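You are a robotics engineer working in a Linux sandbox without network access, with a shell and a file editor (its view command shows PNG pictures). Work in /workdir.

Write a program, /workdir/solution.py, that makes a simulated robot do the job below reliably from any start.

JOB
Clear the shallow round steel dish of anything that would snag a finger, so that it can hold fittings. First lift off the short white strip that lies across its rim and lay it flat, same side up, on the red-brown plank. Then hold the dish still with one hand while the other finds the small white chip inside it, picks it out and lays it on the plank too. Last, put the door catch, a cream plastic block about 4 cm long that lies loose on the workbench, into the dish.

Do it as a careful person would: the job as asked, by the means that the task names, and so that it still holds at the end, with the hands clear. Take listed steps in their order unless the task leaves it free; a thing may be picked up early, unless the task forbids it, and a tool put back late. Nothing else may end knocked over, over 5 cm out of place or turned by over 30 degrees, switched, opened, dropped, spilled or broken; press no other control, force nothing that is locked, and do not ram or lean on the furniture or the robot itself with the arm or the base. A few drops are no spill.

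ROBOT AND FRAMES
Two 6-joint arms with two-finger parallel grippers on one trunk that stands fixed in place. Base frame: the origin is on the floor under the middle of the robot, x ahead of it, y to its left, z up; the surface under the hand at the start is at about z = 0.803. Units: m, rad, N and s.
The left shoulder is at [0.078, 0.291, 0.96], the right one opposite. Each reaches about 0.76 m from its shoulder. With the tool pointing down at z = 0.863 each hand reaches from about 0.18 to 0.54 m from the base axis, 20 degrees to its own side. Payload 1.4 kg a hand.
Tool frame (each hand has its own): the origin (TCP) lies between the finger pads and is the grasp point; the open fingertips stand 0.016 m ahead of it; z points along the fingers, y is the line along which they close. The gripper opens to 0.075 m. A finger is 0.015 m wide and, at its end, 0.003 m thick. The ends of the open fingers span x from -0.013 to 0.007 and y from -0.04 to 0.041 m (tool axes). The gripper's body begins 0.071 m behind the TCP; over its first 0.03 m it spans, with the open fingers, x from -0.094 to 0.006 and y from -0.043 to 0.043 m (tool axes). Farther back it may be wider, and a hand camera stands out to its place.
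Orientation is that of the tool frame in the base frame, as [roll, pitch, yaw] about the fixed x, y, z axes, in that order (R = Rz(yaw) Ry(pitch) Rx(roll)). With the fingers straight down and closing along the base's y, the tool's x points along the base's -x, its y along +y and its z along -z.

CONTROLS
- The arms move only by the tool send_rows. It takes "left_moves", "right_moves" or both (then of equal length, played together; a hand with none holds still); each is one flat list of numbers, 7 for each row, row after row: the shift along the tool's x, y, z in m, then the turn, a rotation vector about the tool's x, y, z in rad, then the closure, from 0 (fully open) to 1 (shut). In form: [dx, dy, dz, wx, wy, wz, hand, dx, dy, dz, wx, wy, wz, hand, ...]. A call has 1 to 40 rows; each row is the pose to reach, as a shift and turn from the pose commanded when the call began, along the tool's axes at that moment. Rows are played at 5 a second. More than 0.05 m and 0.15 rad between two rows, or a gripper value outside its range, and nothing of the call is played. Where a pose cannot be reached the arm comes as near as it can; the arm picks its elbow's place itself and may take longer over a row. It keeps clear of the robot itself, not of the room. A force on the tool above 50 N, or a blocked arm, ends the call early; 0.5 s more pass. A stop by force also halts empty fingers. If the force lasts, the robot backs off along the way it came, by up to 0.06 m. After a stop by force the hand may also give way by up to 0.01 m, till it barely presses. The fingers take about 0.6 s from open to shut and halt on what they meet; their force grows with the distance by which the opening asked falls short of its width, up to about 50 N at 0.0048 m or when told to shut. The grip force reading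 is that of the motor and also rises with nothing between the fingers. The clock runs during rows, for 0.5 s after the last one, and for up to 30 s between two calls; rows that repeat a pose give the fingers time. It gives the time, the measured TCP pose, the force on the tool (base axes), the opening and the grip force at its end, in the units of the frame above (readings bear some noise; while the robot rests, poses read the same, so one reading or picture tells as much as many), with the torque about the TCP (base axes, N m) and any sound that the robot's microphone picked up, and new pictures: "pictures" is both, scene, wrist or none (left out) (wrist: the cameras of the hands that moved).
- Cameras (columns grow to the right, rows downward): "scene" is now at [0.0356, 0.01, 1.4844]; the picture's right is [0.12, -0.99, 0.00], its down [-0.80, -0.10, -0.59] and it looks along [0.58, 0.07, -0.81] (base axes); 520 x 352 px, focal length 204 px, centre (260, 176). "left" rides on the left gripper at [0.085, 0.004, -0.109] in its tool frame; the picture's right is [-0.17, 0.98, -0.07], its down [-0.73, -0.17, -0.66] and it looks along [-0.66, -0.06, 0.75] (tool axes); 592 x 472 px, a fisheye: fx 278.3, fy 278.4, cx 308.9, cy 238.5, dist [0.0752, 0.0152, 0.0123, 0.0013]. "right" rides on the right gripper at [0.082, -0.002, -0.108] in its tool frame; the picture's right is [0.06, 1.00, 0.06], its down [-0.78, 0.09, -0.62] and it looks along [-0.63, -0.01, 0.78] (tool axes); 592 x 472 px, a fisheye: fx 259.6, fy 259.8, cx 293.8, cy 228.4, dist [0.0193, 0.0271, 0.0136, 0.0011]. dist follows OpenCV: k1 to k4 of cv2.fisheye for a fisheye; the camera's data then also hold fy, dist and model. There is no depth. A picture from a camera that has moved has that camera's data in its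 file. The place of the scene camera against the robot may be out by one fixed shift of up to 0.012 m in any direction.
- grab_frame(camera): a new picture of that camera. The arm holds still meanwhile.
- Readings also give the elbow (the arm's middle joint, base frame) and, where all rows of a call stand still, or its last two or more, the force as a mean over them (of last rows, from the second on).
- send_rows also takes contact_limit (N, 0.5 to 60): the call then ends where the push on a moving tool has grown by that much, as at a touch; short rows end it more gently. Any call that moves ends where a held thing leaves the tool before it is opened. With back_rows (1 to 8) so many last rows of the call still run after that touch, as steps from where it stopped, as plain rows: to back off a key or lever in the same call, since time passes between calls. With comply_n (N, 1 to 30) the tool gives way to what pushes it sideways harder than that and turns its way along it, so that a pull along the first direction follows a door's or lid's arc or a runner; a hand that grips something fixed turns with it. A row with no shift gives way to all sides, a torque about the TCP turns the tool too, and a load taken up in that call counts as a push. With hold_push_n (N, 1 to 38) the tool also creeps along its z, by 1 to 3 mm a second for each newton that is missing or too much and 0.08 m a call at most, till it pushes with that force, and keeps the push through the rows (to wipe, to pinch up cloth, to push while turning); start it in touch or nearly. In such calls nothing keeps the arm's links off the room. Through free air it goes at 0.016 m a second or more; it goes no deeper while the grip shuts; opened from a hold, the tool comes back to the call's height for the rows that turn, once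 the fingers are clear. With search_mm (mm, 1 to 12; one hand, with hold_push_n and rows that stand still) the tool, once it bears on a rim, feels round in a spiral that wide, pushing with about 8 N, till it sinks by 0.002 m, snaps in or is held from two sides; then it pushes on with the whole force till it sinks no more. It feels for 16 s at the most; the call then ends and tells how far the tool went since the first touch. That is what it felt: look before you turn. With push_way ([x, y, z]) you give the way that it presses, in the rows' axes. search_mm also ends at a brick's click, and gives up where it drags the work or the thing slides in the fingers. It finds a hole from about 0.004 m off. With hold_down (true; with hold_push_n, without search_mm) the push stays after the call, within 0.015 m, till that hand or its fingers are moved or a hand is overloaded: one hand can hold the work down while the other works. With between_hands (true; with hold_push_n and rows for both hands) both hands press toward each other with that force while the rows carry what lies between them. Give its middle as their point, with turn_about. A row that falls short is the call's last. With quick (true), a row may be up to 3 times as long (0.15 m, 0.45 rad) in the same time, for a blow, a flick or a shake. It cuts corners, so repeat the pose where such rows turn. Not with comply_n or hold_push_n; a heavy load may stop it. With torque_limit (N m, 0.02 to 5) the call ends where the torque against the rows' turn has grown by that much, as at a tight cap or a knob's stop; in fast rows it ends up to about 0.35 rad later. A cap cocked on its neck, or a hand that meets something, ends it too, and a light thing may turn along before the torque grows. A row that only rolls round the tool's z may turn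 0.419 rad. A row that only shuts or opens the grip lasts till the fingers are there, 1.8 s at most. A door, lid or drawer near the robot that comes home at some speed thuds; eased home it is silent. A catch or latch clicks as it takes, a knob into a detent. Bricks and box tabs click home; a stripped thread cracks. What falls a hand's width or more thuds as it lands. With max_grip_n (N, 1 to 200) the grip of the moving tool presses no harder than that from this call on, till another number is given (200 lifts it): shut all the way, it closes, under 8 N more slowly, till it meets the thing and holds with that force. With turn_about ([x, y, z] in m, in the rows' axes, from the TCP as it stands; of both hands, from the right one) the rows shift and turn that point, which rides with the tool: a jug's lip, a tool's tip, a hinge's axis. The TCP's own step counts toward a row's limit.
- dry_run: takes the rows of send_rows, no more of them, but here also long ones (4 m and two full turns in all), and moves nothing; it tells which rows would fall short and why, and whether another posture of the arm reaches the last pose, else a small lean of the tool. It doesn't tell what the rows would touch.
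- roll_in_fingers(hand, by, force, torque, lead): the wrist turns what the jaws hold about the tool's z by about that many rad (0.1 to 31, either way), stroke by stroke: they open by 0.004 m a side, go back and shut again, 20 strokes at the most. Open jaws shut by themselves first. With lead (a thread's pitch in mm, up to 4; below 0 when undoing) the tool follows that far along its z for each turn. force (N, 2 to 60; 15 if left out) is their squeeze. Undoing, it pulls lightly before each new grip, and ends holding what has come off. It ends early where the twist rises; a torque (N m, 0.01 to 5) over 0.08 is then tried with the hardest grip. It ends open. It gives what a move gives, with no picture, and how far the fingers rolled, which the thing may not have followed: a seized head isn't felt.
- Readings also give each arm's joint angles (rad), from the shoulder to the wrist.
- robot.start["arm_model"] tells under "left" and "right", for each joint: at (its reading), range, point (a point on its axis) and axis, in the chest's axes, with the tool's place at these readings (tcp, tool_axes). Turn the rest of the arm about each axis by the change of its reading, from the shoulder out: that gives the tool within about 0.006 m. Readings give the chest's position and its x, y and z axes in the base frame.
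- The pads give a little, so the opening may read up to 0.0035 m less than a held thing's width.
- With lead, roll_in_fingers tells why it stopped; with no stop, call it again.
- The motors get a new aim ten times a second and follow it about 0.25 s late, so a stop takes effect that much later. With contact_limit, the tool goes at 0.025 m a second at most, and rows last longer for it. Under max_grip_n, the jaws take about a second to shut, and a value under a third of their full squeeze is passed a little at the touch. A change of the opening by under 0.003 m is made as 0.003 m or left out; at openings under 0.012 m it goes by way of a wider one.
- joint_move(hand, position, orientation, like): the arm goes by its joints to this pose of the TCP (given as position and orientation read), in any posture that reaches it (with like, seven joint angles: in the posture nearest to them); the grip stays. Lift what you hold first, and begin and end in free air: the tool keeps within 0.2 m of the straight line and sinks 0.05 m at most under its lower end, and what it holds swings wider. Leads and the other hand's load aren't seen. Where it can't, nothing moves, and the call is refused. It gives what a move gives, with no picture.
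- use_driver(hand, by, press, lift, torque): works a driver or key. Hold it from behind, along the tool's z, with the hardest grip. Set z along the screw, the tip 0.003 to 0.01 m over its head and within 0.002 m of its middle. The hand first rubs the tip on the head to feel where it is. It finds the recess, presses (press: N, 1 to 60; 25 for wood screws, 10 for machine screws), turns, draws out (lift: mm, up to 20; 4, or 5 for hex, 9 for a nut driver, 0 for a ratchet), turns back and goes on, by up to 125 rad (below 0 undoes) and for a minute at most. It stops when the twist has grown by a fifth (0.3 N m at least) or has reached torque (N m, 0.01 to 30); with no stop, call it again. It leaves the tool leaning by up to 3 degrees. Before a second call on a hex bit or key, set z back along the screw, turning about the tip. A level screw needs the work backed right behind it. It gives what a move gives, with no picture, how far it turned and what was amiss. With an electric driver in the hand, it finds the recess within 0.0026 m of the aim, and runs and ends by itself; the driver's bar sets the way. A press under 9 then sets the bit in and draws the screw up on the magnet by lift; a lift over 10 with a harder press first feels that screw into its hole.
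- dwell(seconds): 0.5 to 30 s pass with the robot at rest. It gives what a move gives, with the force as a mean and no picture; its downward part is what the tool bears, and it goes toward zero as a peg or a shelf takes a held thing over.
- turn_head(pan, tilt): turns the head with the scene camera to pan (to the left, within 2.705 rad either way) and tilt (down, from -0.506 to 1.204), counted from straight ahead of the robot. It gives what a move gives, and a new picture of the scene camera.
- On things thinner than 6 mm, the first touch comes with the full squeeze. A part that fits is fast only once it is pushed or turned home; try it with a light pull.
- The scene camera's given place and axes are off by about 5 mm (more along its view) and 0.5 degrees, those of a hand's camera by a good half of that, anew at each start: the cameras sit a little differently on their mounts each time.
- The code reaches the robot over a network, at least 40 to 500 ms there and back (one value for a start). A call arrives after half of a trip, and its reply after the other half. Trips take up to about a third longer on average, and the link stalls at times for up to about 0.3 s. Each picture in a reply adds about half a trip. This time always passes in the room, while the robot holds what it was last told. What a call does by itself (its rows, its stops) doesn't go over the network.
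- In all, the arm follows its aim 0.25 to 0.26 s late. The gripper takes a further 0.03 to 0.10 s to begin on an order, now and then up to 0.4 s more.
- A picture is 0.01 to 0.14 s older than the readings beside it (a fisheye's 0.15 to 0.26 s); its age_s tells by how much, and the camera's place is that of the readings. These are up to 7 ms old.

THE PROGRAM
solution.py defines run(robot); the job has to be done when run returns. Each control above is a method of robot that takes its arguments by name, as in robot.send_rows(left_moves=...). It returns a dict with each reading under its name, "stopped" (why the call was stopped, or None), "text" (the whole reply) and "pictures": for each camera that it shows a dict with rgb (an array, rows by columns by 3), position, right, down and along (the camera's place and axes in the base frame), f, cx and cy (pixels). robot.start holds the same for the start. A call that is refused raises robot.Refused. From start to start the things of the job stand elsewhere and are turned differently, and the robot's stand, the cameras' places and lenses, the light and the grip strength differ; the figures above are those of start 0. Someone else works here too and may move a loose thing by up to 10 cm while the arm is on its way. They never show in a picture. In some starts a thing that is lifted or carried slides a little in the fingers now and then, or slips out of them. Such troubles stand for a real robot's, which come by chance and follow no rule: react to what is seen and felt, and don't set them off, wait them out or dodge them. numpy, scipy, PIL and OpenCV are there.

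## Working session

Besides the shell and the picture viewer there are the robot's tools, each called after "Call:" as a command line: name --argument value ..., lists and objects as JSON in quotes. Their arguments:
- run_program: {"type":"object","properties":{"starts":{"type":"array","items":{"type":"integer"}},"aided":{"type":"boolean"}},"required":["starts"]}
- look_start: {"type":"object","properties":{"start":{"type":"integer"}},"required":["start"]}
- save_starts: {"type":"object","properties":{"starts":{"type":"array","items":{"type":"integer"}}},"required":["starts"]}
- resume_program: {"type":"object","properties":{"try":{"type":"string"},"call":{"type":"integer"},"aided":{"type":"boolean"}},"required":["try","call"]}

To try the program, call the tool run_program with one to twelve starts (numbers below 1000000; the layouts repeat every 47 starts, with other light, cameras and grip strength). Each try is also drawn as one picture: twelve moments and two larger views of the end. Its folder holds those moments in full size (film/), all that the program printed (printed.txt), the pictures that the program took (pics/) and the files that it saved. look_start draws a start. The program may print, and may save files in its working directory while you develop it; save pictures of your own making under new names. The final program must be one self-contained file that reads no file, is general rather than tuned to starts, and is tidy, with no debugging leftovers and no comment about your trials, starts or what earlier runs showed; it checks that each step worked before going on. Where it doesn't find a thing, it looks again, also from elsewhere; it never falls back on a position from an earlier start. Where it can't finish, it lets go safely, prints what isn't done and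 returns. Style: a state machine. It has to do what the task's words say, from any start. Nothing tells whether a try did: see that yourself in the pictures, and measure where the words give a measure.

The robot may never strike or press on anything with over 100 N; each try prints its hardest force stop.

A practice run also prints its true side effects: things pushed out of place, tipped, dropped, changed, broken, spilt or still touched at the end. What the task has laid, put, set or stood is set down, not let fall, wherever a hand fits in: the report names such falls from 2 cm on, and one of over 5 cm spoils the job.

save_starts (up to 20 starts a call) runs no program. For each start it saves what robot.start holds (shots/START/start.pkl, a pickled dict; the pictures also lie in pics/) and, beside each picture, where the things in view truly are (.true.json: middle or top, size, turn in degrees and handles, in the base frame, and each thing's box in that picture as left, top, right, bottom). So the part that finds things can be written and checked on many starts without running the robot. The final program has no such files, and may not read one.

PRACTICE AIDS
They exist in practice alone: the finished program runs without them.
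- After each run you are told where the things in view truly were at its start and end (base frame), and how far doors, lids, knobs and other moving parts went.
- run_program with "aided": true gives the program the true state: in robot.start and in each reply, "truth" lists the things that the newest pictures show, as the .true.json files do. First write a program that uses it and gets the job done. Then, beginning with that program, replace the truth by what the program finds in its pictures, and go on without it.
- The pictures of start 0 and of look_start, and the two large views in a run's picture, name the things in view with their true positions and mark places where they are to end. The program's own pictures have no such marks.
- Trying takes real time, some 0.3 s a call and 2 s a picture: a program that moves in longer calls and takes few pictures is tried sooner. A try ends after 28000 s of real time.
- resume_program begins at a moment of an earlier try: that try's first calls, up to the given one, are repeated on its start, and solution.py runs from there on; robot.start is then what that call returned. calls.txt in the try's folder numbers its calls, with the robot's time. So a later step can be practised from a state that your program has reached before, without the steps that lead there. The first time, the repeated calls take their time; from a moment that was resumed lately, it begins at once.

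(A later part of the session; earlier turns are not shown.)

View /workdir/view/a.png

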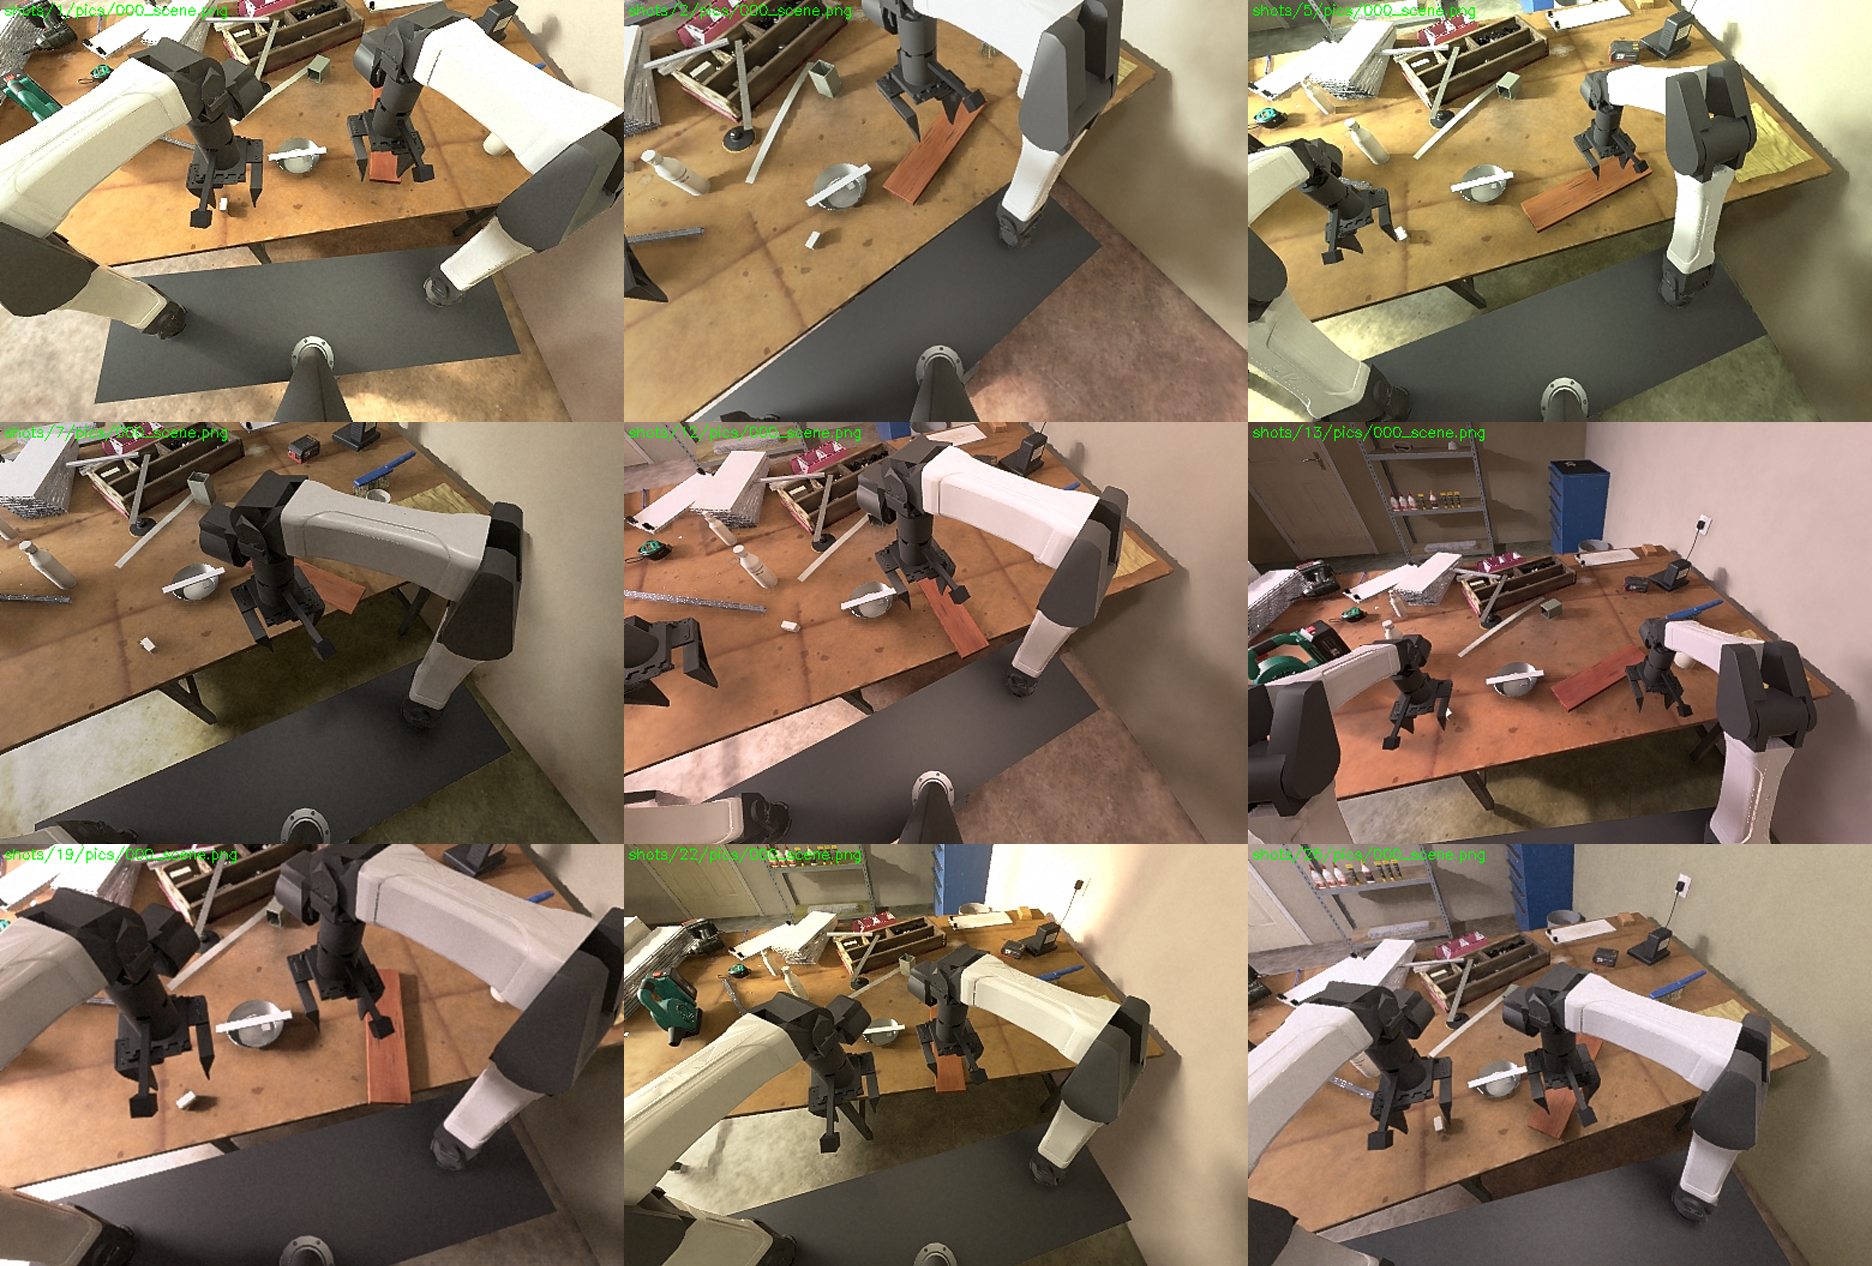

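View /workdir/view/b.png

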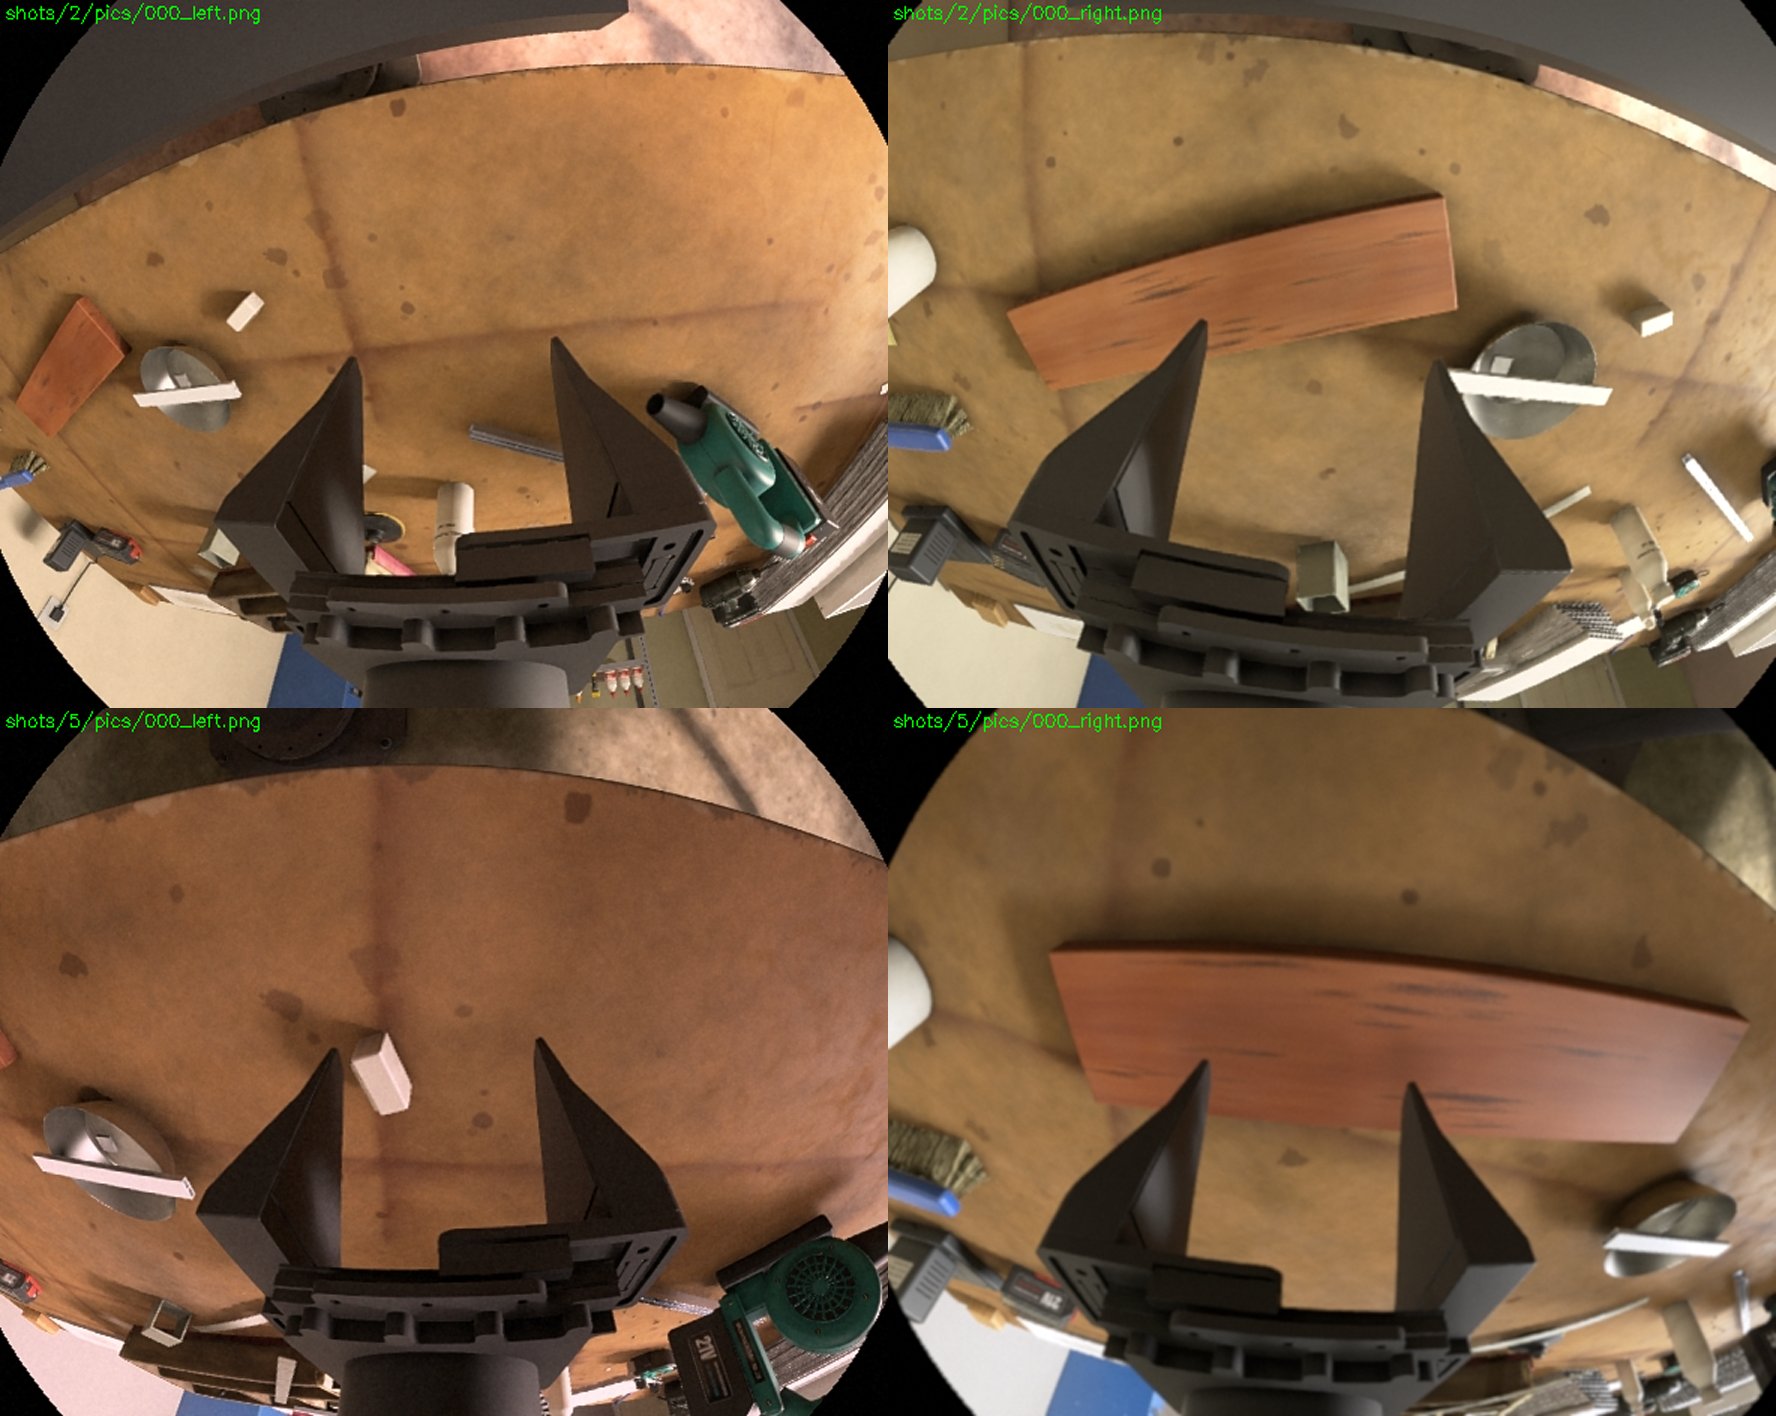

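```bash
cd /workdir && cat > dev/kin.py <<'E'
import numpy as np, cv2
from scipy.spatial.transform import Rotation as Rot
from scipy.optimize import least_squares
def rotvec(v): return cv2.Rodrigues(np.asarray(v,float))[0]
def logrot(R): return Rot.from_matrix(R).as_rotvec()
def rpy(o): return Rot.from_euler('xyz',o).as_matrix()
def tool_rot(yaw,tilt=0.,side=0.):
    return rotvec([0,0,yaw])@rotvec([side,0,0])@rotvec([0,-tilt,0])@np.diag([-1.,1,-1])
J=[0,1,3,4,5,6]
class Kin:
    def __init__(s,start,hand):
        m=start['arm_model'][hand]
        c=np.array(start['chest position']);A=np.array(start['chest axes']).T
        s.q0=np.array(m['at'])[J]; s.rng=np.array(m['range'])[J]
        s.pt=np.array(m['point'])[J]@A.T+c; s.ax=np.array(m['axis'])[J]@A.T
        s.ax/=np.linalg.norm(s.ax,axis=1)[:,None]
        s.tcp=A@np.array(m['tcp'])+c
        u,_,v=np.linalg.svd(A@np.array(m['tool_axes']).T); s.R0=u@v
    def fk(s,q,full=False):
        R=np.eye(3);t=np.zeros(3);P=[];X=[]
        for i in range(6):
            P.append(R@s.pt[i]+t);X.append(R@s.ax[i])
            r=rotvec(s.ax[i]*(q[i]-s.q0[i]))
            t=t+R@(s.pt[i]-r@s.pt[i]);R=R@r
        if full: return R@s.tcp+t,R@s.R0,np.array(P),np.array(X)
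        return R@s.tcp+t,R@s.R0
    def ik(s,p,R,q=None):
        if q is None:
            d=p-s.pt[0]; a=np.arctan2(d[1],d[0])*s.ax[0][2]
            q=np.array([a,0.7,1.2,1.0,1.57,0.])
        q=q.copy()
        for it in range(60):
            pp,RR,P,X=s.fk(q,True)
            e=np.r_[p-pp,0.2*cv2.Rodrigues(R@RR.T)[0].ravel()]
            if np.linalg.norm(e)<1e-4: break
            Jm=np.vstack([np.cross(X,pp-P).T,0.2*X.T])
            dq=np.linalg.solve(Jm.T@Jm+1e-5*np.eye(6),Jm.T@e)
            dq*=min(1,0.3/np.abs(dq).max())
            q=np.clip(q+dq,s.rng[:,0],s.rng[:,1])
        return q,np.linalg.norm(e)
E
cat > dev/t1.py <<'E'
import sys;sys.path.insert(0,'dev')
from kin import *
import pickle
np.set_printoptions(precision=3,suppress=True,linewidth=150)
S=[pickle.load(open(f'shots/{i}/start.pkl','rb')) for i in range(34)]
for h in ['left','right']:
    K=Kin(S[0],h)
    for d in S[:8]:
        p,R=K.fk(np.array(d['arm_model'][h]['at'])[J])
        Rm=rpy(d[h+'_orientation']);pm=np.array(d[h+'_position'])
        c=d['pictures'][h]
        print(h,(p-pm)*1000,np.degrees(logrot(R@Rm.T)),'cam',Rm.T@(c['position']-pm),Rm.T@c['along'],Rm.T@c['right'],c['f'],c['cx'],c['cy'],c['rgb'].shape)
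for d in S[:8]:
    c=d['pictures']['scene'];print(c['position'],c['f'],c['rgb'].shape,d['chest position'],d['head pan, tilt'])
K=Kin(S[0],'right')
for xy in [(0.45,-0.08),(0.49,0.0),(0.497,0.092),(0.57,0.05),(0.634,0),(0.629,0.035)]:
    print(xy,end=': ')
    for yaw in [0,15,30,45,60,75,90,110]:
        for t in range(0,70,1):
            q,e=K.ik(np.array([*xy,0.82]),tool_rot(np.radians(yaw),np.radians(t)))
            if e<5e-4: break
        print(f'y{yaw}:t{t}',end=' ')
    print()
E
python3 dev/t1.py
```

```text
left [ 0.2  0.  -0.3] [-0.041 -0.029 -0.012] cam [ 0.086  0.003 -0.109] [-0.659 -0.057  0.75 ] [-0.168  0.983 -0.073] 278.3 308.9 238.5 (472, 592, 3)
left [-0.004 -0.07  -0.198] [0.033 0.015 0.002] cam [ 0.085  0.012 -0.106] [-0.579 -0.042  0.815] [-0.055  0.998  0.013] 274.5 313.8 234.9 (472, 592, 3)
left [ 0.036 -0.108 -0.359] [-0.015  0.023 -0.015] cam [ 0.082  0.01  -0.109] [-0.54  -0.094  0.836] [-0.128  0.991  0.029] 264.6 298.7 238.2 (472, 592, 3)
left [-0.102 -0.087 -0.165] [-0.036 -0.021  0.023] cam [ 0.083  0.006 -0.112] [-0.622 -0.124  0.773] [-0.064  0.992  0.108] 298.9 299.6 243.1 (472, 592, 3)
left [ 0.055  0.021 -0.378] [ 0.054 -0.021  0.021] cam [ 0.087  0.004 -0.112] [-0.649 -0.084  0.757] [-0.056  0.997  0.062] 284.2 308.7 248.7 (472, 592, 3)
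left [-0.08  -0.185 -0.241] [-0.061  0.032  0.044] cam [ 0.087  0.007 -0.111] [-0.611 -0.055  0.79 ] [-0.063  0.998  0.02 ] 271.3 290.4 249.3 (472, 592, 3)
left [ 0.025 -0.044 -0.099] [0.045 0.031 0.045] cam [ 0.086  0.004 -0.112] [-0.554 -0.11   0.825] [-0.104  0.993  0.063] 295.9 285.4 238.8 (472, 592, 3)
left [ 0.245 -0.136 -0.074] [-0.05   0.008 -0.031] cam [ 0.08   0.011 -0.112] [-0.619  0.     0.786] [-0.058  0.997 -0.046] 288.9 299.3 233.9 (472, 592, 3)
right [ 0.1 -0.1 -0.2] [-0.005 -0.057  0.016] cam [ 0.081 -0.002 -0.106] [-0.629 -0.008  0.778] [0.064 0.996 0.063] 259.6 293.8 228.4 (472, 592, 3)
right [ 0.146 -0.138 -0.153] [-0.005  0.009  0.022] cam [ 0.085 -0.003 -0.106] [-0.547  0.045  0.836] [ 0.068  0.998 -0.009] 265.4 292.5 234.0 (472, 592, 3)
right [ 0.151 -0.019 -0.135] [ 0.015 -0.036  0.009] cam [ 0.086 -0.006 -0.109] [-0.566  0.074  0.821] [0.181 0.983 0.036] 308.1 295.2 233.9 (472, 592, 3)
right [ 0.162 -0.097 -0.201] [0.006 0.018 0.024] cam [ 0.081 -0.006 -0.106] [-0.56   0.021  0.828] [0.154 0.985 0.079] 295.8 300.5 230.3 (472, 592, 3)
right [ 0.133 -0.071 -0.344] [ 0.005 -0.034 -0.009] cam [ 0.08  -0.006 -0.105] [-0.629  0.11   0.769] [0.204 0.979 0.027] 263.0 308.3 244.0 (472, 592, 3)
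right [ 0.082  0.103 -0.308] [-0.004 -0.032 -0.044] cam [ 0.087 -0.002 -0.108] [-0.561  0.12   0.819] [ 0.156  0.987 -0.038] 276.0 313.8 243.2 (472, 592, 3)
right [ 0.118 -0.066 -0.313] [ 0.035 -0.04  -0.046] cam [ 0.082 -0.013 -0.107] [-0.557  0.066  0.828] [0.129 0.992 0.008] 295.0 298.5 233.7 (472, 592, 3)
right [-0.056 -0.165 -0.195] [ 0.076 -0.058 -0.072] cam [ 0.084 -0.011 -0.105] [-0.67   0.062  0.739] [ 0.047  0.998 -0.041] 261.9 305.7 231.9 (472, 592, 3)
[0.036 0.01  1.484] 203.7 (352, 520, 3) [0.0001, -0.0001, 0.9598] [0.122, 0.942]
[ 0.02  -0.006  1.469] 215.5 (352, 520, 3) [-0.0001, 0.0, 0.96] [-0.098, 1.15]
[ 0.004 -0.04   1.468] 240.7 (352, 520, 3) [0.0001, 0.0002, 0.9599] [-0.675, 1.169]
[ 0.028 -0.045  1.49 ] 253.7 (352, 520, 3) [-0.0, 0.0, 0.9601] [-0.552, 0.881]
[ 0.018 -0.013  1.468] 228.9 (352, 520, 3) [-0.0001, 0.0, 0.96] [-0.194, 1.161]
[ 0.022 -0.025  1.474] 234.2 (352, 520, 3) [0.0001, -0.0001, 0.96] [-0.356, 1.077]
[ 0.004 -0.036  1.466] 197.6 (352, 520, 3) [0.0001, -0.0, 0.96] [-0.616, 1.201]
[ 0.021 -0.029  1.474] 243.8 (352, 520, 3) [-0.0, 0.0002, 0.9601] [-0.408, 1.068]
(0.45, -0.08): y0:t0 y15:t0 y30:t0 y45:t0 y60:t0 y75:t0 y90:t0 y110:t0 
(0.49, 0.0): y0:t10 y15:t10 y30:t10 y45:t10 y60:t10 y75:t10 y90:t10 y110:t9 
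(0.497, 0.092): y0:t30 y15:t27 y30:t25 y45:t25 y60:t26 y75:t28 y90:t32 y110:t58 
(0.57, 0.05): y0:t37 y15:t34 y30:t32 y45:t33 y60:t35 y75:t39 y90:t51 y110:t69 
(0.634, 0): y0:t43 y15:t40 y30:t39 y45:t41 y60:t45 y75:t54 y90:t69 y110:t69 
(0.629, 0.035): y0:t48 y15:t44 y30:t42 y45:t44 y60:t47 y75:t57 y90:t69 y110:t69 
```

```bash
cd /workdir && cat > dev/exp_base.py <<'E'
import pickle
LOG=[]
class Rec:
    def __init__(s,robot): s.r=robot; s.start=robot.start; s.Refused=robot.Refused; LOG.append(('start',{},robot.start)); s.last=robot.start
    def __getattr__(s,n):
        f=getattr(s.r,n)
        def g(**k):
            r=f(**k); LOG.append((n,k,r))
            if 'left_position' in r: s.last=r
            return r
        return g
    def save(s): pickle.dump(LOG,open('log.pkl','wb'))
class Arm:
    def __init__(s,rb,h):
        s.rb=rb;s.h=h;s.p,s.R=s.meas();s.g=0.;s.K=Kin(rb.start,h)
    def meas(s): return np.array(s.rb.last[s.h+'_position']),rpy(s.rb.last[s.h+'_orientation'])
    def go(s,p,R=None,g=None,hold=1,step=0.03,**k):
        p=np.array(p,float)
        if R is None: R=s.R
        if g is not None: s.g=g
        d=s.R.T@(p-s.p);w=logrot(s.R.T@R)
        n=int(max(1,np.ceil(np.linalg.norm(d)/step),np.ceil(np.linalg.norm(w)/0.12)))
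        rows=[np.r_[d*min(i/n,1),w*min(i/n,1),s.g] for i in range(1,n+1+hold)]
        r=s.rb.send_rows(**{s.h+'_moves':[float(x) for x in np.ravel(rows)]},**k)
        s.p,s.R=p,R
        pm,Rm=s.meas()
        r['cmd']=(s.h,p,R)
        print(s.h,np.round(p,3),'err',np.round((pm-p)*1000,1),np.round(np.degrees(logrot(Rm@R.T)),1),'F',r[s.h+'_ft_force'],'w',r[s.h+'_grip_width'],r['stopped'],r['time_s'])
        return r
E
cat > dev/exp1.py <<'E'
def run(robot):
    rb=Rec(robot)
    try: main(rb)
    finally: rb.save()
def main(rb):
    L=Arm(rb,'left');R=Arm(rb,'right');D=np.radians
    L.go([L.p[0],L.p[1],1.03]);R.go([R.p[0],R.p[1],1.03])
    L.go([0.2,0.5,1.03],tool_rot(D(45)));r=R.go([0.2,-0.5,1.03],tool_rot(D(-45)))
    print(r['text'])
    print(rb.turn_head(pan=0.,tilt=1.0)['text'])
    for A,sg in ((R,-1),(L,1)):
        for x,y,z,yaw,t,sd in [(0.35,0.3,1.0,0,0,0),(0.35,0.3,0.93,0,0,0),(0.45,0.3,0.93,0,0,0),(0.45,0.15,0.93,0,0,0),(0.45,0.15,0.93,45,0,0),(0.45,0.15,0.93,90,0,0),(0.45,0.05,0.93,90,0,0),(0.45,0.05,1.0,30,0,0),(0.48,-0.05,0.95,40,25,0),(0.48,-0.05,0.9,40,30,0),(0.4,0.1,0.95,30,-15,0),(0.35,0.1,0.95,-40,0,0),(0.35,0.1,0.95,0,0,20),(0.35,0.3,0.93,0,0,0)]:
            A.go([x,sg*y,z],tool_rot(D(-sg*yaw),D(t),D(sg*sd)),hold=2,pictures='wrist')
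        for g in (0.5,1.0):
            A.go(A.p,g=g,hold=3,pictures='wrist')
        for k in range(2):
            r=A.go([0.3,sg*0.1,0.93]);r=A.go([0.3,sg*0.1,0.86])
            r=A.go([0.3,sg*0.1,0.79],step=0.004,hold=0,contact_limit=(4,8)[k],pictures='both')
            print(r['text'])
            print(rb.dwell(seconds=0.5)['text'])
            A.p,_=A.meas()
            A.go([0.3,sg*0.1,0.93],hold=2)
        A.go([0.2,sg*0.5,1.03],tool_rot(D(sg*45)),g=0.)
    R.go([0.4,-0.12,0.92],tool_rot(0),g=0.6)
    L.go([0.36,0.08,1.0],tool_rot(D(-90),D(45)),hold=2,pictures='both')
    R.go([0.4,-0.12,0.92],tool_rot(D(90)),g=0.6)
    rb.grab_frame(camera='left')
    R.go([0.4,-0.12,0.92],tool_rot(D(-70)),g=0.6)
    rb.grab_frame(camera='left')
    rb.grab_frame(camera='scene')
    print(rb.dry_run(right_moves=[0,0.5,0,0,0,0,0])['text'])
E
cat dev/kin.py dev/exp_base.py dev/exp1.py > solution.py
```

```text
(no output)
```

Call:
run_program --starts '[0]' --aided true

```text
start 0: the program ran to its end; ended at 138 s after 67 calls; force stops 0; side effects: none; picture: runs/003_start0/film.png
truly, at the start (base frame, m): short trim strip middle [0.495, 0.116, 0.843], turned 96.0 degrees; hardwood plank middle [0.529, -0.198, 0.812], turned 44.0 degrees; steel parts dish middle [0.495, 0.116, 0.821], turned 96.0 degrees; plastic chip middle [0.497, 0.092, 0.808], turned 96.0 degrees; door catch middle [0.461, 0.243, 0.813], turned -176.0 degrees; screw tub middle [0.509, -0.526, 0.845], turned 56.0 degrees; yellow duster middle [0.522, -0.714, 0.804], its own corners [[0.677, -0.825, 0.804], [0.635, -0.569, 0.804], [0.375, -0.608, 0.804], [0.417, -0.864, 0.804]], 100% lying open; hand brush middle [0.753, -0.61, 0.842], turned 106.0 degrees
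truly, at the end (base frame, m): short trim strip middle [0.502, 0.128, 0.843], turned 94.0 degrees; hardwood plank middle [0.529, -0.198, 0.812], turned 44.0 degrees; steel parts dish middle [0.503, 0.129, 0.821], turned 94.0 degrees; plastic chip middle [0.504, 0.103, 0.808], turned 94.0 degrees; door catch middle [0.461, 0.243, 0.813], turned -176.0 degrees

left_wrist_torque: [0.02, 0.07, 0.05]
left_grip_width: 0.0
left_grasp_force: 38.0
left_joint angles: [0.599, 0.145, 0.0, 2.36, 0.585, 1.644, -0.394]
left_elbow: [0.108, 0.267, 1.2211]
right_position: [0.4149, -0.3556, 1.0228]
right_orientation: [-3.089, 0.063, -2.838]
right_ft_force: [-1.0, -0.3, 0.0]
right_wrist_torque: [0.01, -0.01, -0.03]
right_grip_width: 0.0749
right_grasp_force: 0.0
right_joint angles: [-0.096, 0.461, 0.0, 1.075, 1.527, 1.593, -0.4]
right_elbow: [0.1971, -0.313, 1.197]
left joints allow a turn about the tool's z of: [1.745, -2.618]
chest position: [0.0001, -0.0001, 0.9598]
chest axes: [[1.0, 0.0, 0.0], [0.0, 1.0, 0.0], [0.0, 0.0, 1.0]]
head pan, tilt: [0.002, 1.0]
stopped in row 11 (left hand): the force on the tool changed by as much as was asked; the commanded pose now lies on the row's line, as far along as the tool got
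time_s: 115.8
left_position: [0.2619, 0.1973, 0.8194]
left_orientation: [3.052, 0.021, 2.148]
left_ft_force: [-2.5, 1.1, 0.3]
left_mean force: [-1.21, 0.56, 0.87]
left_wrist_torque: [-0.03, 0.01, -0.01]
left_grip_width: 0.0
left_grasp_force: 39.0
left_joint angles: [0.599, 0.147, 0.0, 2.358, 0.583, 1.644, -0.394]
left_elbow: [0.108, 0.267, 1.2211]
right_position: [0.4149, -0.3556, 1.0228]
right_orientation: [-3.089, 0.063, -2.838]
right_ft_force: [-2.0, 0.0, -0.4]
right_mean force: [-1.09, 0.34, -0.78]
right_wrist_torque: [-0.01, -0.01, -0.03]
right_grip_width: 0.0749
right_grasp_force: 0.1
right_joint angles: [-0.096, 0.461, 0.0, 1.075, 1.527, 1.593, -0.4]
right_elbow: [0.1971, -0.313, 1.197]
chest position: [0.0001, -0.0001, 0.9598]
chest axes: [[1.0, 0.0, 0.0], [0.0, 1.0, 0.0], [0.0, 0.0, 1.0]]
head pan, tilt: [0.002, 1.0]
left [0.3  0.1  0.93] err [-109.2   11.8  -12.4] [  4.3  -2.7 -57.1] F [1.3, -0.2, -2.6] w 0.0 None 118.0
left [0.2  0.5  1.03] err [ 214.7 -143.9    2.1] [  6.   -4.2 -64.9] F [-6.2, -0.1, -3.7] w 0.0749 None 121.3
right [ 0.4  -0.12  0.92] err [-219.8  112.4  -34.3] [-3.7 -2.9 62.4] F [0.0, -3.8, -0.2] w 0.0304 None 125.2
left [0.36 0.08 1.  ] err [-92.8 122.6  -4.4] [25.3 11.   4.3] F [3.4, -0.2, 2.9] w 0.0749 None 128.0
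right [ 0.4  -0.12  0.92] err [-218.8  115.1  -37.5] [-4.1 -2.7 61.5] F [2.1, 3.4, -0.3] w 0.0304 None 131.8
right [ 0.4  -0.12  0.92] err [-220.7  115.   -37.8] [-4.3 -2.5 62.8] F [0.4, 2.0, -0.5] w 0.0304 None 137.7
right hand would fall short: row 1 (row 1: the arm would meet the other arm; short by 0.461 m and 0.0 rad; no clear posture reaches the last pose from here)
```

```bash
cd /workdir && ls runs/003_start0 && grep -E "^(left|right) \[|short|stopped|allow" runs/003_start0/printed.txt | cut -c1-220 | head -40; sed -n 5,8p runs/003_start0/printed.txt; head -5 runs/003_start0/calls.txt | cut -c1-300; python3 -c "
import pickle
L=pickle.load(open('runs/003_start0/log.pkl','rb'))
print(L[3][2].keys())
for i,(n,k,r) in enumerate(L[:20]):
    t=[l for l in r['text'].split('\n') if not l.startswith(('left_','right_','chest','head','time'))]
    print(i,n,t)
"
```

```text
calls.txt
film
film.png
log.pkl
pics
printed.txt
solution.py
left [0.292 0.159 1.03 ] err [0.3 0.  1. ] [-0.1 -0.1 -0. ] F [0.8, -0.5, 0.8] w 0.0749 None 1.0
right [ 0.398 -0.301  1.03 ] err [ -1.1  -0.2 -18.7] [-0.  -0.3  0.1] F [2.2, -0.1, 1.0] w 0.0749 None 2.9
left [0.2  0.5  1.03] err [-0.7 -1.2 -1.3] [0.1 0.1 0.1] F [-2.0, -2.8, -1.9] w 0.0749 None 6.2
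right [ 0.2  -0.5   1.03] err [ -1.5   1.  -19.2] [-0.4 -0.  -0.2] F [-1.0, 2.0, -2.3] w 0.0749 None 9.1
right joints allow a turn about the tool's z of: [2.269, -1.92]
right [ 0.35 -0.3   1.  ] err [ -3.1  -0.2 -19.3] [ 0.4 -0.2 -0.2] F [-2.4, -1.2, -0.6] w 0.0749 None 13.2
right [ 0.35 -0.3   0.93] err [  0.5   0.  -15.2] [ 0.4 -0.7 -0.2] F [0.6, 0.2, 1.6] w 0.0749 None 15.0
right [ 0.45 -0.3   0.93] err [ -1.2   0.  -17.3] [ 0.4 -0.5 -0.2] F [-6.2, -0.5, -1.1] w 0.0749 None 17.0
right [ 0.45 -0.15  0.93] err [ -0.1   0.3 -15.8] [ 0.5 -0.7  0.1] F [2.7, -0.5, 1.6] w 0.0749 None 19.1
right [ 0.45 -0.15  0.93] err [ -0.6  -1.4 -23.7] [-0.1  0.4 -0.8] F [2.7, 1.1, 1.2] w 0.0749 None 21.7
right [ 0.45 -0.15  0.93] err [ -0.2  -2.2 -23.6] [-0.4  0.7 -0.5] F [5.6, 2.0, 0.4] w 0.0749 None 24.2
right [ 0.45 -0.05  0.93] err [  0.5  -1.3 -15.5] [ 0.5 -0.5  0.3] F [-6.7, -4.0, -2.6] w 0.0749 None 26.1
right [ 0.45 -0.05  1.  ] err [ -1.6  -1.2 -80.4] [ 0.1 -1.  54. ] F [-2.4, -1.6, 0.3] w 0.0749 None 27.3
right [0.48 0.05 0.95] err [-91.9 -20.2 -88.8] [-0.7  0.3 52.9] F [5.0, 4.0, 0.7] w 0.0749 None 29.2
right [0.48 0.05 0.9 ] err [-90.4 -14.9 -74.3] [-0.1 -1.4 53.4] F [1.7, 1.9, 2.6] w 0.0749 None 30.8
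right [ 0.4  -0.1   0.95] err [ 58.5 -18.5 -79.5] [ 0.3 -1.3 53.7] F [-6.0, -4.4, -1.0] w 0.0749 None 33.3
right [ 0.35 -0.1   0.95] err [ 78.5 -61.5 -87.3] [-0.6  0.3 54. ] F [5.5, 2.0, -0.5] w 0.0749 None 36.6
right [ 0.35 -0.1   0.95] err [ 78.3 -61.7 -87.5] [ 0.4 -0.1 52.8] F [3.9, 1.9, -0.6] w 0.0749 None 39.2
right [ 0.35 -0.3   0.93] err [215.1  39.6 -73. ] [-4.1 -3.8 53.1] F [-3.9, -0.7, 2.2] w 0.0749 None 41.1
right [ 0.35 -0.3   0.93] err [213.7  39.9 -78.9] [-3.7 -3.1 53. ] F [-2.5, -0.3, -0.6] w 0.038 None 43.0
right [ 0.35 -0.3   0.93] err [214.6  39.7 -79. ] [-3.7 -3.2 53.3] F [0.4, -0.5, 0.0] w 0.0 None 44.8
right [ 0.3  -0.1   0.93] err [ 70.7 -81.5 -96.4] [-2.6 -1.6 53.6] F [4.4, 1.8, -0.4] w 0.0 None 47.2
right [ 0.3  -0.1   0.86] err [ 74.7 -81.1 -44. ] [-3.1 -2.8 53.3] F [-6.0, -0.1, 29.3] w 0.0 None 48.6
right [ 0.3  -0.1   0.79] err [ 65.7 -85.   28.9] [-3.2 -0.5 53.4] F [-1.6, 0.3, 4.7] w 0.0 stopped in row 4 (right hand): the force on the tool changed by as much as was asked; the commanded pose now lies on the row's l
right joints allow a turn about the tool's z of: [2.618, -1.571]
stopped in row 4 (right hand): the force on the tool changed by as much as was asked; the commanded pose now lies on the row's line, as far along as the tool got
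right [ 0.3  -0.1   0.93] err [-38.2 -80.  -13.7] [-2.8 -2.5 53.4] F [1.4, 1.2, 0.7] w 0.0 None 53.7
right [ 0.3  -0.1   0.93] err [-38.2 -80.  -13.7] [-2.8 -2.5 53.4] F [3.0, 0.3, 1.3] w 0.0 None 54.7
right [ 0.3  -0.1   0.86] err [-37.1 -82.5  -9.9] [-2.8 -2.8 53.3] F [-1.3, 0.8, 2.3] w 0.0 None 56.2
right [ 0.3  -0.1   0.79] err [-34.  -82.8  12.7] [-2.8 -2.2 53.4] F [0.2, -0.3, 1.0] w 0.0 stopped in row 16 (right hand): the force on the tool changed by as much as was asked; the commanded pose now lies on the row's 
right joints allow a turn about the tool's z of: [2.443, -1.745]
stopped in row 16 (right hand): the force on the tool changed by as much as was asked; the commanded pose now lies on the row's line, as far along as the tool got
right [ 0.3  -0.1   0.93] err [-87.2  -4.5 -10.5] [-2.7 -1.8 53.5] F [1.3, 0.4, -1.7] w 0.0 None 63.5
right [ 0.2  -0.5   1.03] err [214.6 144.   -7.5] [-3.7 -3.  62.2] F [-9.0, 2.0, -5.6] w 0.0749 None 66.8
left [0.35 0.3  1.  ] err [-2.1 -0.6 -1.1] [-0.1 -0.   0.5] F [-4.7, -0.1, -2.6] w 0.0749 None 69.6
left [0.35 0.3  0.93] err [ 0.9 -0.7  2.1] [-0.1 -0.4  0.4] F [-0.9, 0.2, 1.5] w 0.0749 None 71.4
left [0.45 0.3  0.93] err [-0.7  0.   0.4] [-0.1 -0.4  0.5] F [-5.2, 0.0, -1.9] w 0.0749 None 73.3
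left [0.45 0.15 0.93] err [-0.5 -0.3  1.5] [-0.4 -0.3 -0. ] F [-6.1, 3.1, -1.3] w 0.0749 None 75.4
left [0.45 0.15 0.93] err [-1.9  0.9 -8.2] [0.5 1.  0.3] F [2.2, 0.2, -1.8] w 0.0749 None 78.0
left [0.45 0.15 0.93] err [-0.5  0.9 -6.7] [0.5 0.7 0.4] F [2.5, -1.6, -0.9] w 0.0749 None 80.5
time_s: 9.1
left_position: [0.1993, 0.4988, 1.0287]
left_orientation: [3.14, 0.0, -2.354]
left_ft_force: [-2.0, -2.1, -2.2]
1 1.0 s send_rows
2 2.9 s send_rows
3 6.2 s send_rows
4 9.1 s send_rows
5 10.3 s turn_head
dict_keys(['stopped', 'text', 'time_s', 'left_position', 'left_orientation', 'left_ft_force', 'left_wrist_torque', 'left_grip_width', 'left_grasp_force', 'left_joint angles', 'left_elbow', 'right_position', 'right_orientation', 'right_ft_force', 'right_wrist_torque', 'right_grip_width', 'right_grasp_force', 'right_joint angles', 'right_elbow', "left joints allow a turn about the tool's z of", 'chest position', 'chest axes', 'head pan, tilt', 'truth', 'pictures', 'cmd'])
0 start []
1 send_rows ["left joints allow a turn about the tool's z of: [2.618, -1.571]"]
2 send_rows ['right hand out of reach, approached as far as the arm can: row 5 (row 5: joint 4 at its end (1 is at the shoulder); short by 0.019 m and 0.0 rad)', "right joints allow a turn about the tool's z of: [2.094, -2.094]"]
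3 send_rows ["left joints allow a turn about the tool's z of: [1.92, -2.269]"]
4 send_rows ["right joints allow a turn about the tool's z of: [2.269, -1.92]"]
5 turn_head []
6 send_rows ["right joints allow a turn about the tool's z of: [2.094, -2.094]"]
7 send_rows ["right joints allow a turn about the tool's z of: [2.094, -2.094]"]
8 send_rows ["right joints allow a turn about the tool's z of: [2.094, -2.094]"]
9 send_rows ["right joints allow a turn about the tool's z of: [1.745, -2.443]"]
10 send_rows ["right joints allow a turn about the tool's z of: [2.443, -1.571]"]
11 send_rows ["right joints allow a turn about the tool's z of: [3.316, -0.873]"]
12 send_rows ["right joints allow a turn about the tool's z of: [0.175, -1.047]"]
13 send_rows ['right hand out of reach, approached as far as the arm can: row 2 (row 2: joint 4 at its end (1 is at the shoulder); short by 0.009 m and 0.122 rad)', "right joints allow a turn about the tool's z of: [0.0, -1.222]"]
14 send_rows ["right joints allow a turn about the tool's z of: [2.967, -1.222]"]
15 send_rows ["right joints allow a turn about the tool's z of: [2.967, -1.222]"]
16 send_rows ["right joints allow a turn about the tool's z of: [0.524, -1.047]"]
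17 send_rows ["right joints allow a turn about the tool's z of: [1.92, -2.269]"]
18 send_rows ["right joints allow a turn about the tool's z of: [2.618, -1.571]"]
19 send_rows ['right hand out of reach, approached as far as the arm can: row 6 (row 6: joint 4 at its end (1 is at the shoulder); short by 0.006 m and 0.017 rad)', "right joints allow a turn about the tool's z of: [0.0, -1.222]"]
```

```bash
cd /workdir && cat > dev/exp_base.py <<'E'
import pickle
LOG=[]
class Rec:
    def __init__(s,robot): s.r=robot; s.start=robot.start; s.Refused=robot.Refused; LOG.append(('start',{},robot.start)); s.last=robot.start
    def __getattr__(s,n):
        f=getattr(s.r,n)
        def g(**k):
            r=f(**k); LOG.append((n,k,r))
            if 'left_position' in r: s.last=r
            return r
        return g
    def save(s): pickle.dump(LOG,open('log.pkl','wb'))
def notes(r): return [l for l in r['text'].split('\n') if not l.startswith(('left_','right_','chest','head','time')) and 'joints allow' not in l]
class Arm:
    def __init__(s,rb,h):
        s.rb=rb;s.h=h;s.p,s.R=s.meas();s.g=0.;s.K=Kin(rb.start,h)
    def meas(s): return np.array(s.rb.last[s.h+'_position']),rpy(s.rb.last[s.h+'_orientation'])
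    def q(s): return np.array(s.rb.last[s.h+'_joint angles'])[J]
    def go(s,p,R=None,g=None,hold=1,step=0.03,line=False,**k):
        p=np.array(p,float)
        if R is None: R=s.R
        if g is not None: s.g=g
        q0,_=s.K.ik(s.p,s.R,s.q());q1,e=s.K.ik(p,R)
        if e>3e-4: print('unreachable',p); return
        d=s.R.T@(p-s.p);w=logrot(s.R.T@R)
        n=int(max(1,np.ceil(np.linalg.norm(d)/step),np.ceil(np.linalg.norm(w)/0.1),np.ceil(np.abs(q1-q0).max()/0.1)))
        if line: rows=[np.r_[d*min(i/n,1),w*min(i/n,1),s.g] for i in range(1,n+1+hold)]
        else:
            rows=[]
            for i in range(1,n+1+hold):
                pp,RR=s.K.fk(q0+(q1-q0)*min(i/n,1))
                if i>=n: pp,RR=p,R
                rows.append(np.r_[s.R.T@(pp-s.p),logrot(s.R.T@RR),s.g])
        r=s.rb.send_rows(**{s.h+'_moves':[float(x) for x in np.ravel(rows)]},**k)
        pm,Rm=s.meas()
        nt=notes(r)
        if not nt: s.p,s.R=p,R
        elif 'as far along' in r['text']:
            u=(p-s.p)/np.linalg.norm(p-s.p); s.p=s.p+u*(u@(pm-s.p))
        else: s.p,s.R=pm,Rm
        r['cmd']=(s.h,p,R)
        print(len(LOG)-1,s.h,np.round(p,3),'err',np.round((pm-p)*1000,1),np.round(np.degrees(logrot(Rm@R.T)),1),'F',r[s.h+'_ft_force'],r.get(s.h+'_mean force',''),'w',r[s.h+'_grip_width'],[x[:60] for x in nt],r['time_s'])
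        return r
E
cat > dev/exp1.py <<'E'
def run(robot):
    rb=Rec(robot)
    try: main(rb)
    finally: rb.save(); print('\n'*40)
def main(rb):
    L=Arm(rb,'left');R=Arm(rb,'right');D=np.radians
    L.go([L.p[0],L.p[1],1.0],line=True);R.go([R.p[0],R.p[1],1.0],line=True)
    L.go([0.2,0.5,1.0],tool_rot(D(45)));r=R.go([0.2,-0.5,1.0],tool_rot(D(-45)))
    rb.turn_head(pan=0.,tilt=1.0)
    for A,sg in ((R,-1),(L,1)):
        for x,y,z,yaw,t,sd in [(0.35,0.3,1.0,0,0,0),(0.35,0.3,0.93,0,0,0),(0.45,0.3,0.93,0,0,0),(0.45,0.15,0.93,0,0,0),(0.45,0.15,0.93,45,0,0),(0.45,0.15,0.93,90,0,0),(0.45,0.05,0.92,90,0,0),(0.45,0.05,0.96,30,15,0),(0.48,-0.05,0.95,40,30,0),(0.48,-0.05,0.9,40,30,0),(0.55,-0.05,0.92,35,40,0),(0.35,0.1,0.92,30,-10,0),(0.35,0.1,0.95,-40,0,0),(0.35,0.1,0.95,0,0,20),(0.35,0.1,0.95,0,0,-20),(0.35,0.3,0.93,0,0,0)]:
            A.go([x,sg*y,z],tool_rot(D(-sg*yaw),D(t),D(sg*sd)),hold=2,pictures='wrist')
        for g in (0.5,1.0):
            A.go(A.p,g=g,hold=3,pictures='wrist')
        for k,(x,y,yaw,t) in enumerate([(0.33,0.05,30,0),(0.4,-0.05,45,20),(0.55,0.0,30,25)]):
            y*=sg
            r=A.go([x,y,0.93],tool_rot(D(-sg*yaw),D(t)));r=A.go([x,y,0.86],line=True,hold=2,pictures='wrist')
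            r=A.go([x,y,0.79],step=0.004,hold=0,contact_limit=(4,8,8)[k],pictures='both',line=True)
            r=A.go(A.p,hold=3,line=True)
            r=A.go(A.p-[0,0,0.003],hold=3,line=True,pictures='wrist')
            r=A.go(A.p-[0,0,0.003],hold=3,line=True)
            A.go([x,y,0.93],hold=2,line=True)
        A.go([0.2,sg*0.5,1.0],tool_rot(D(sg*45)),g=0.)
    R.go([0.4,-0.12,0.92],tool_rot(0),g=0.6)
    L.go([0.36,0.08,1.0],tool_rot(D(-70),D(40)),hold=2,pictures='both')
    R.go([0.4,-0.12,0.92],tool_rot(D(90)),g=0.6)
    rb.grab_frame(camera='left')
    R.go([0.4,-0.12,0.92],tool_rot(D(-70)),g=0.6)
    rb.grab_frame(camera='left')
    rb.grab_frame(camera='scene')
E
cat dev/kin.py dev/exp_base.py dev/exp1.py > solution.py
```

```text
(no output)
```

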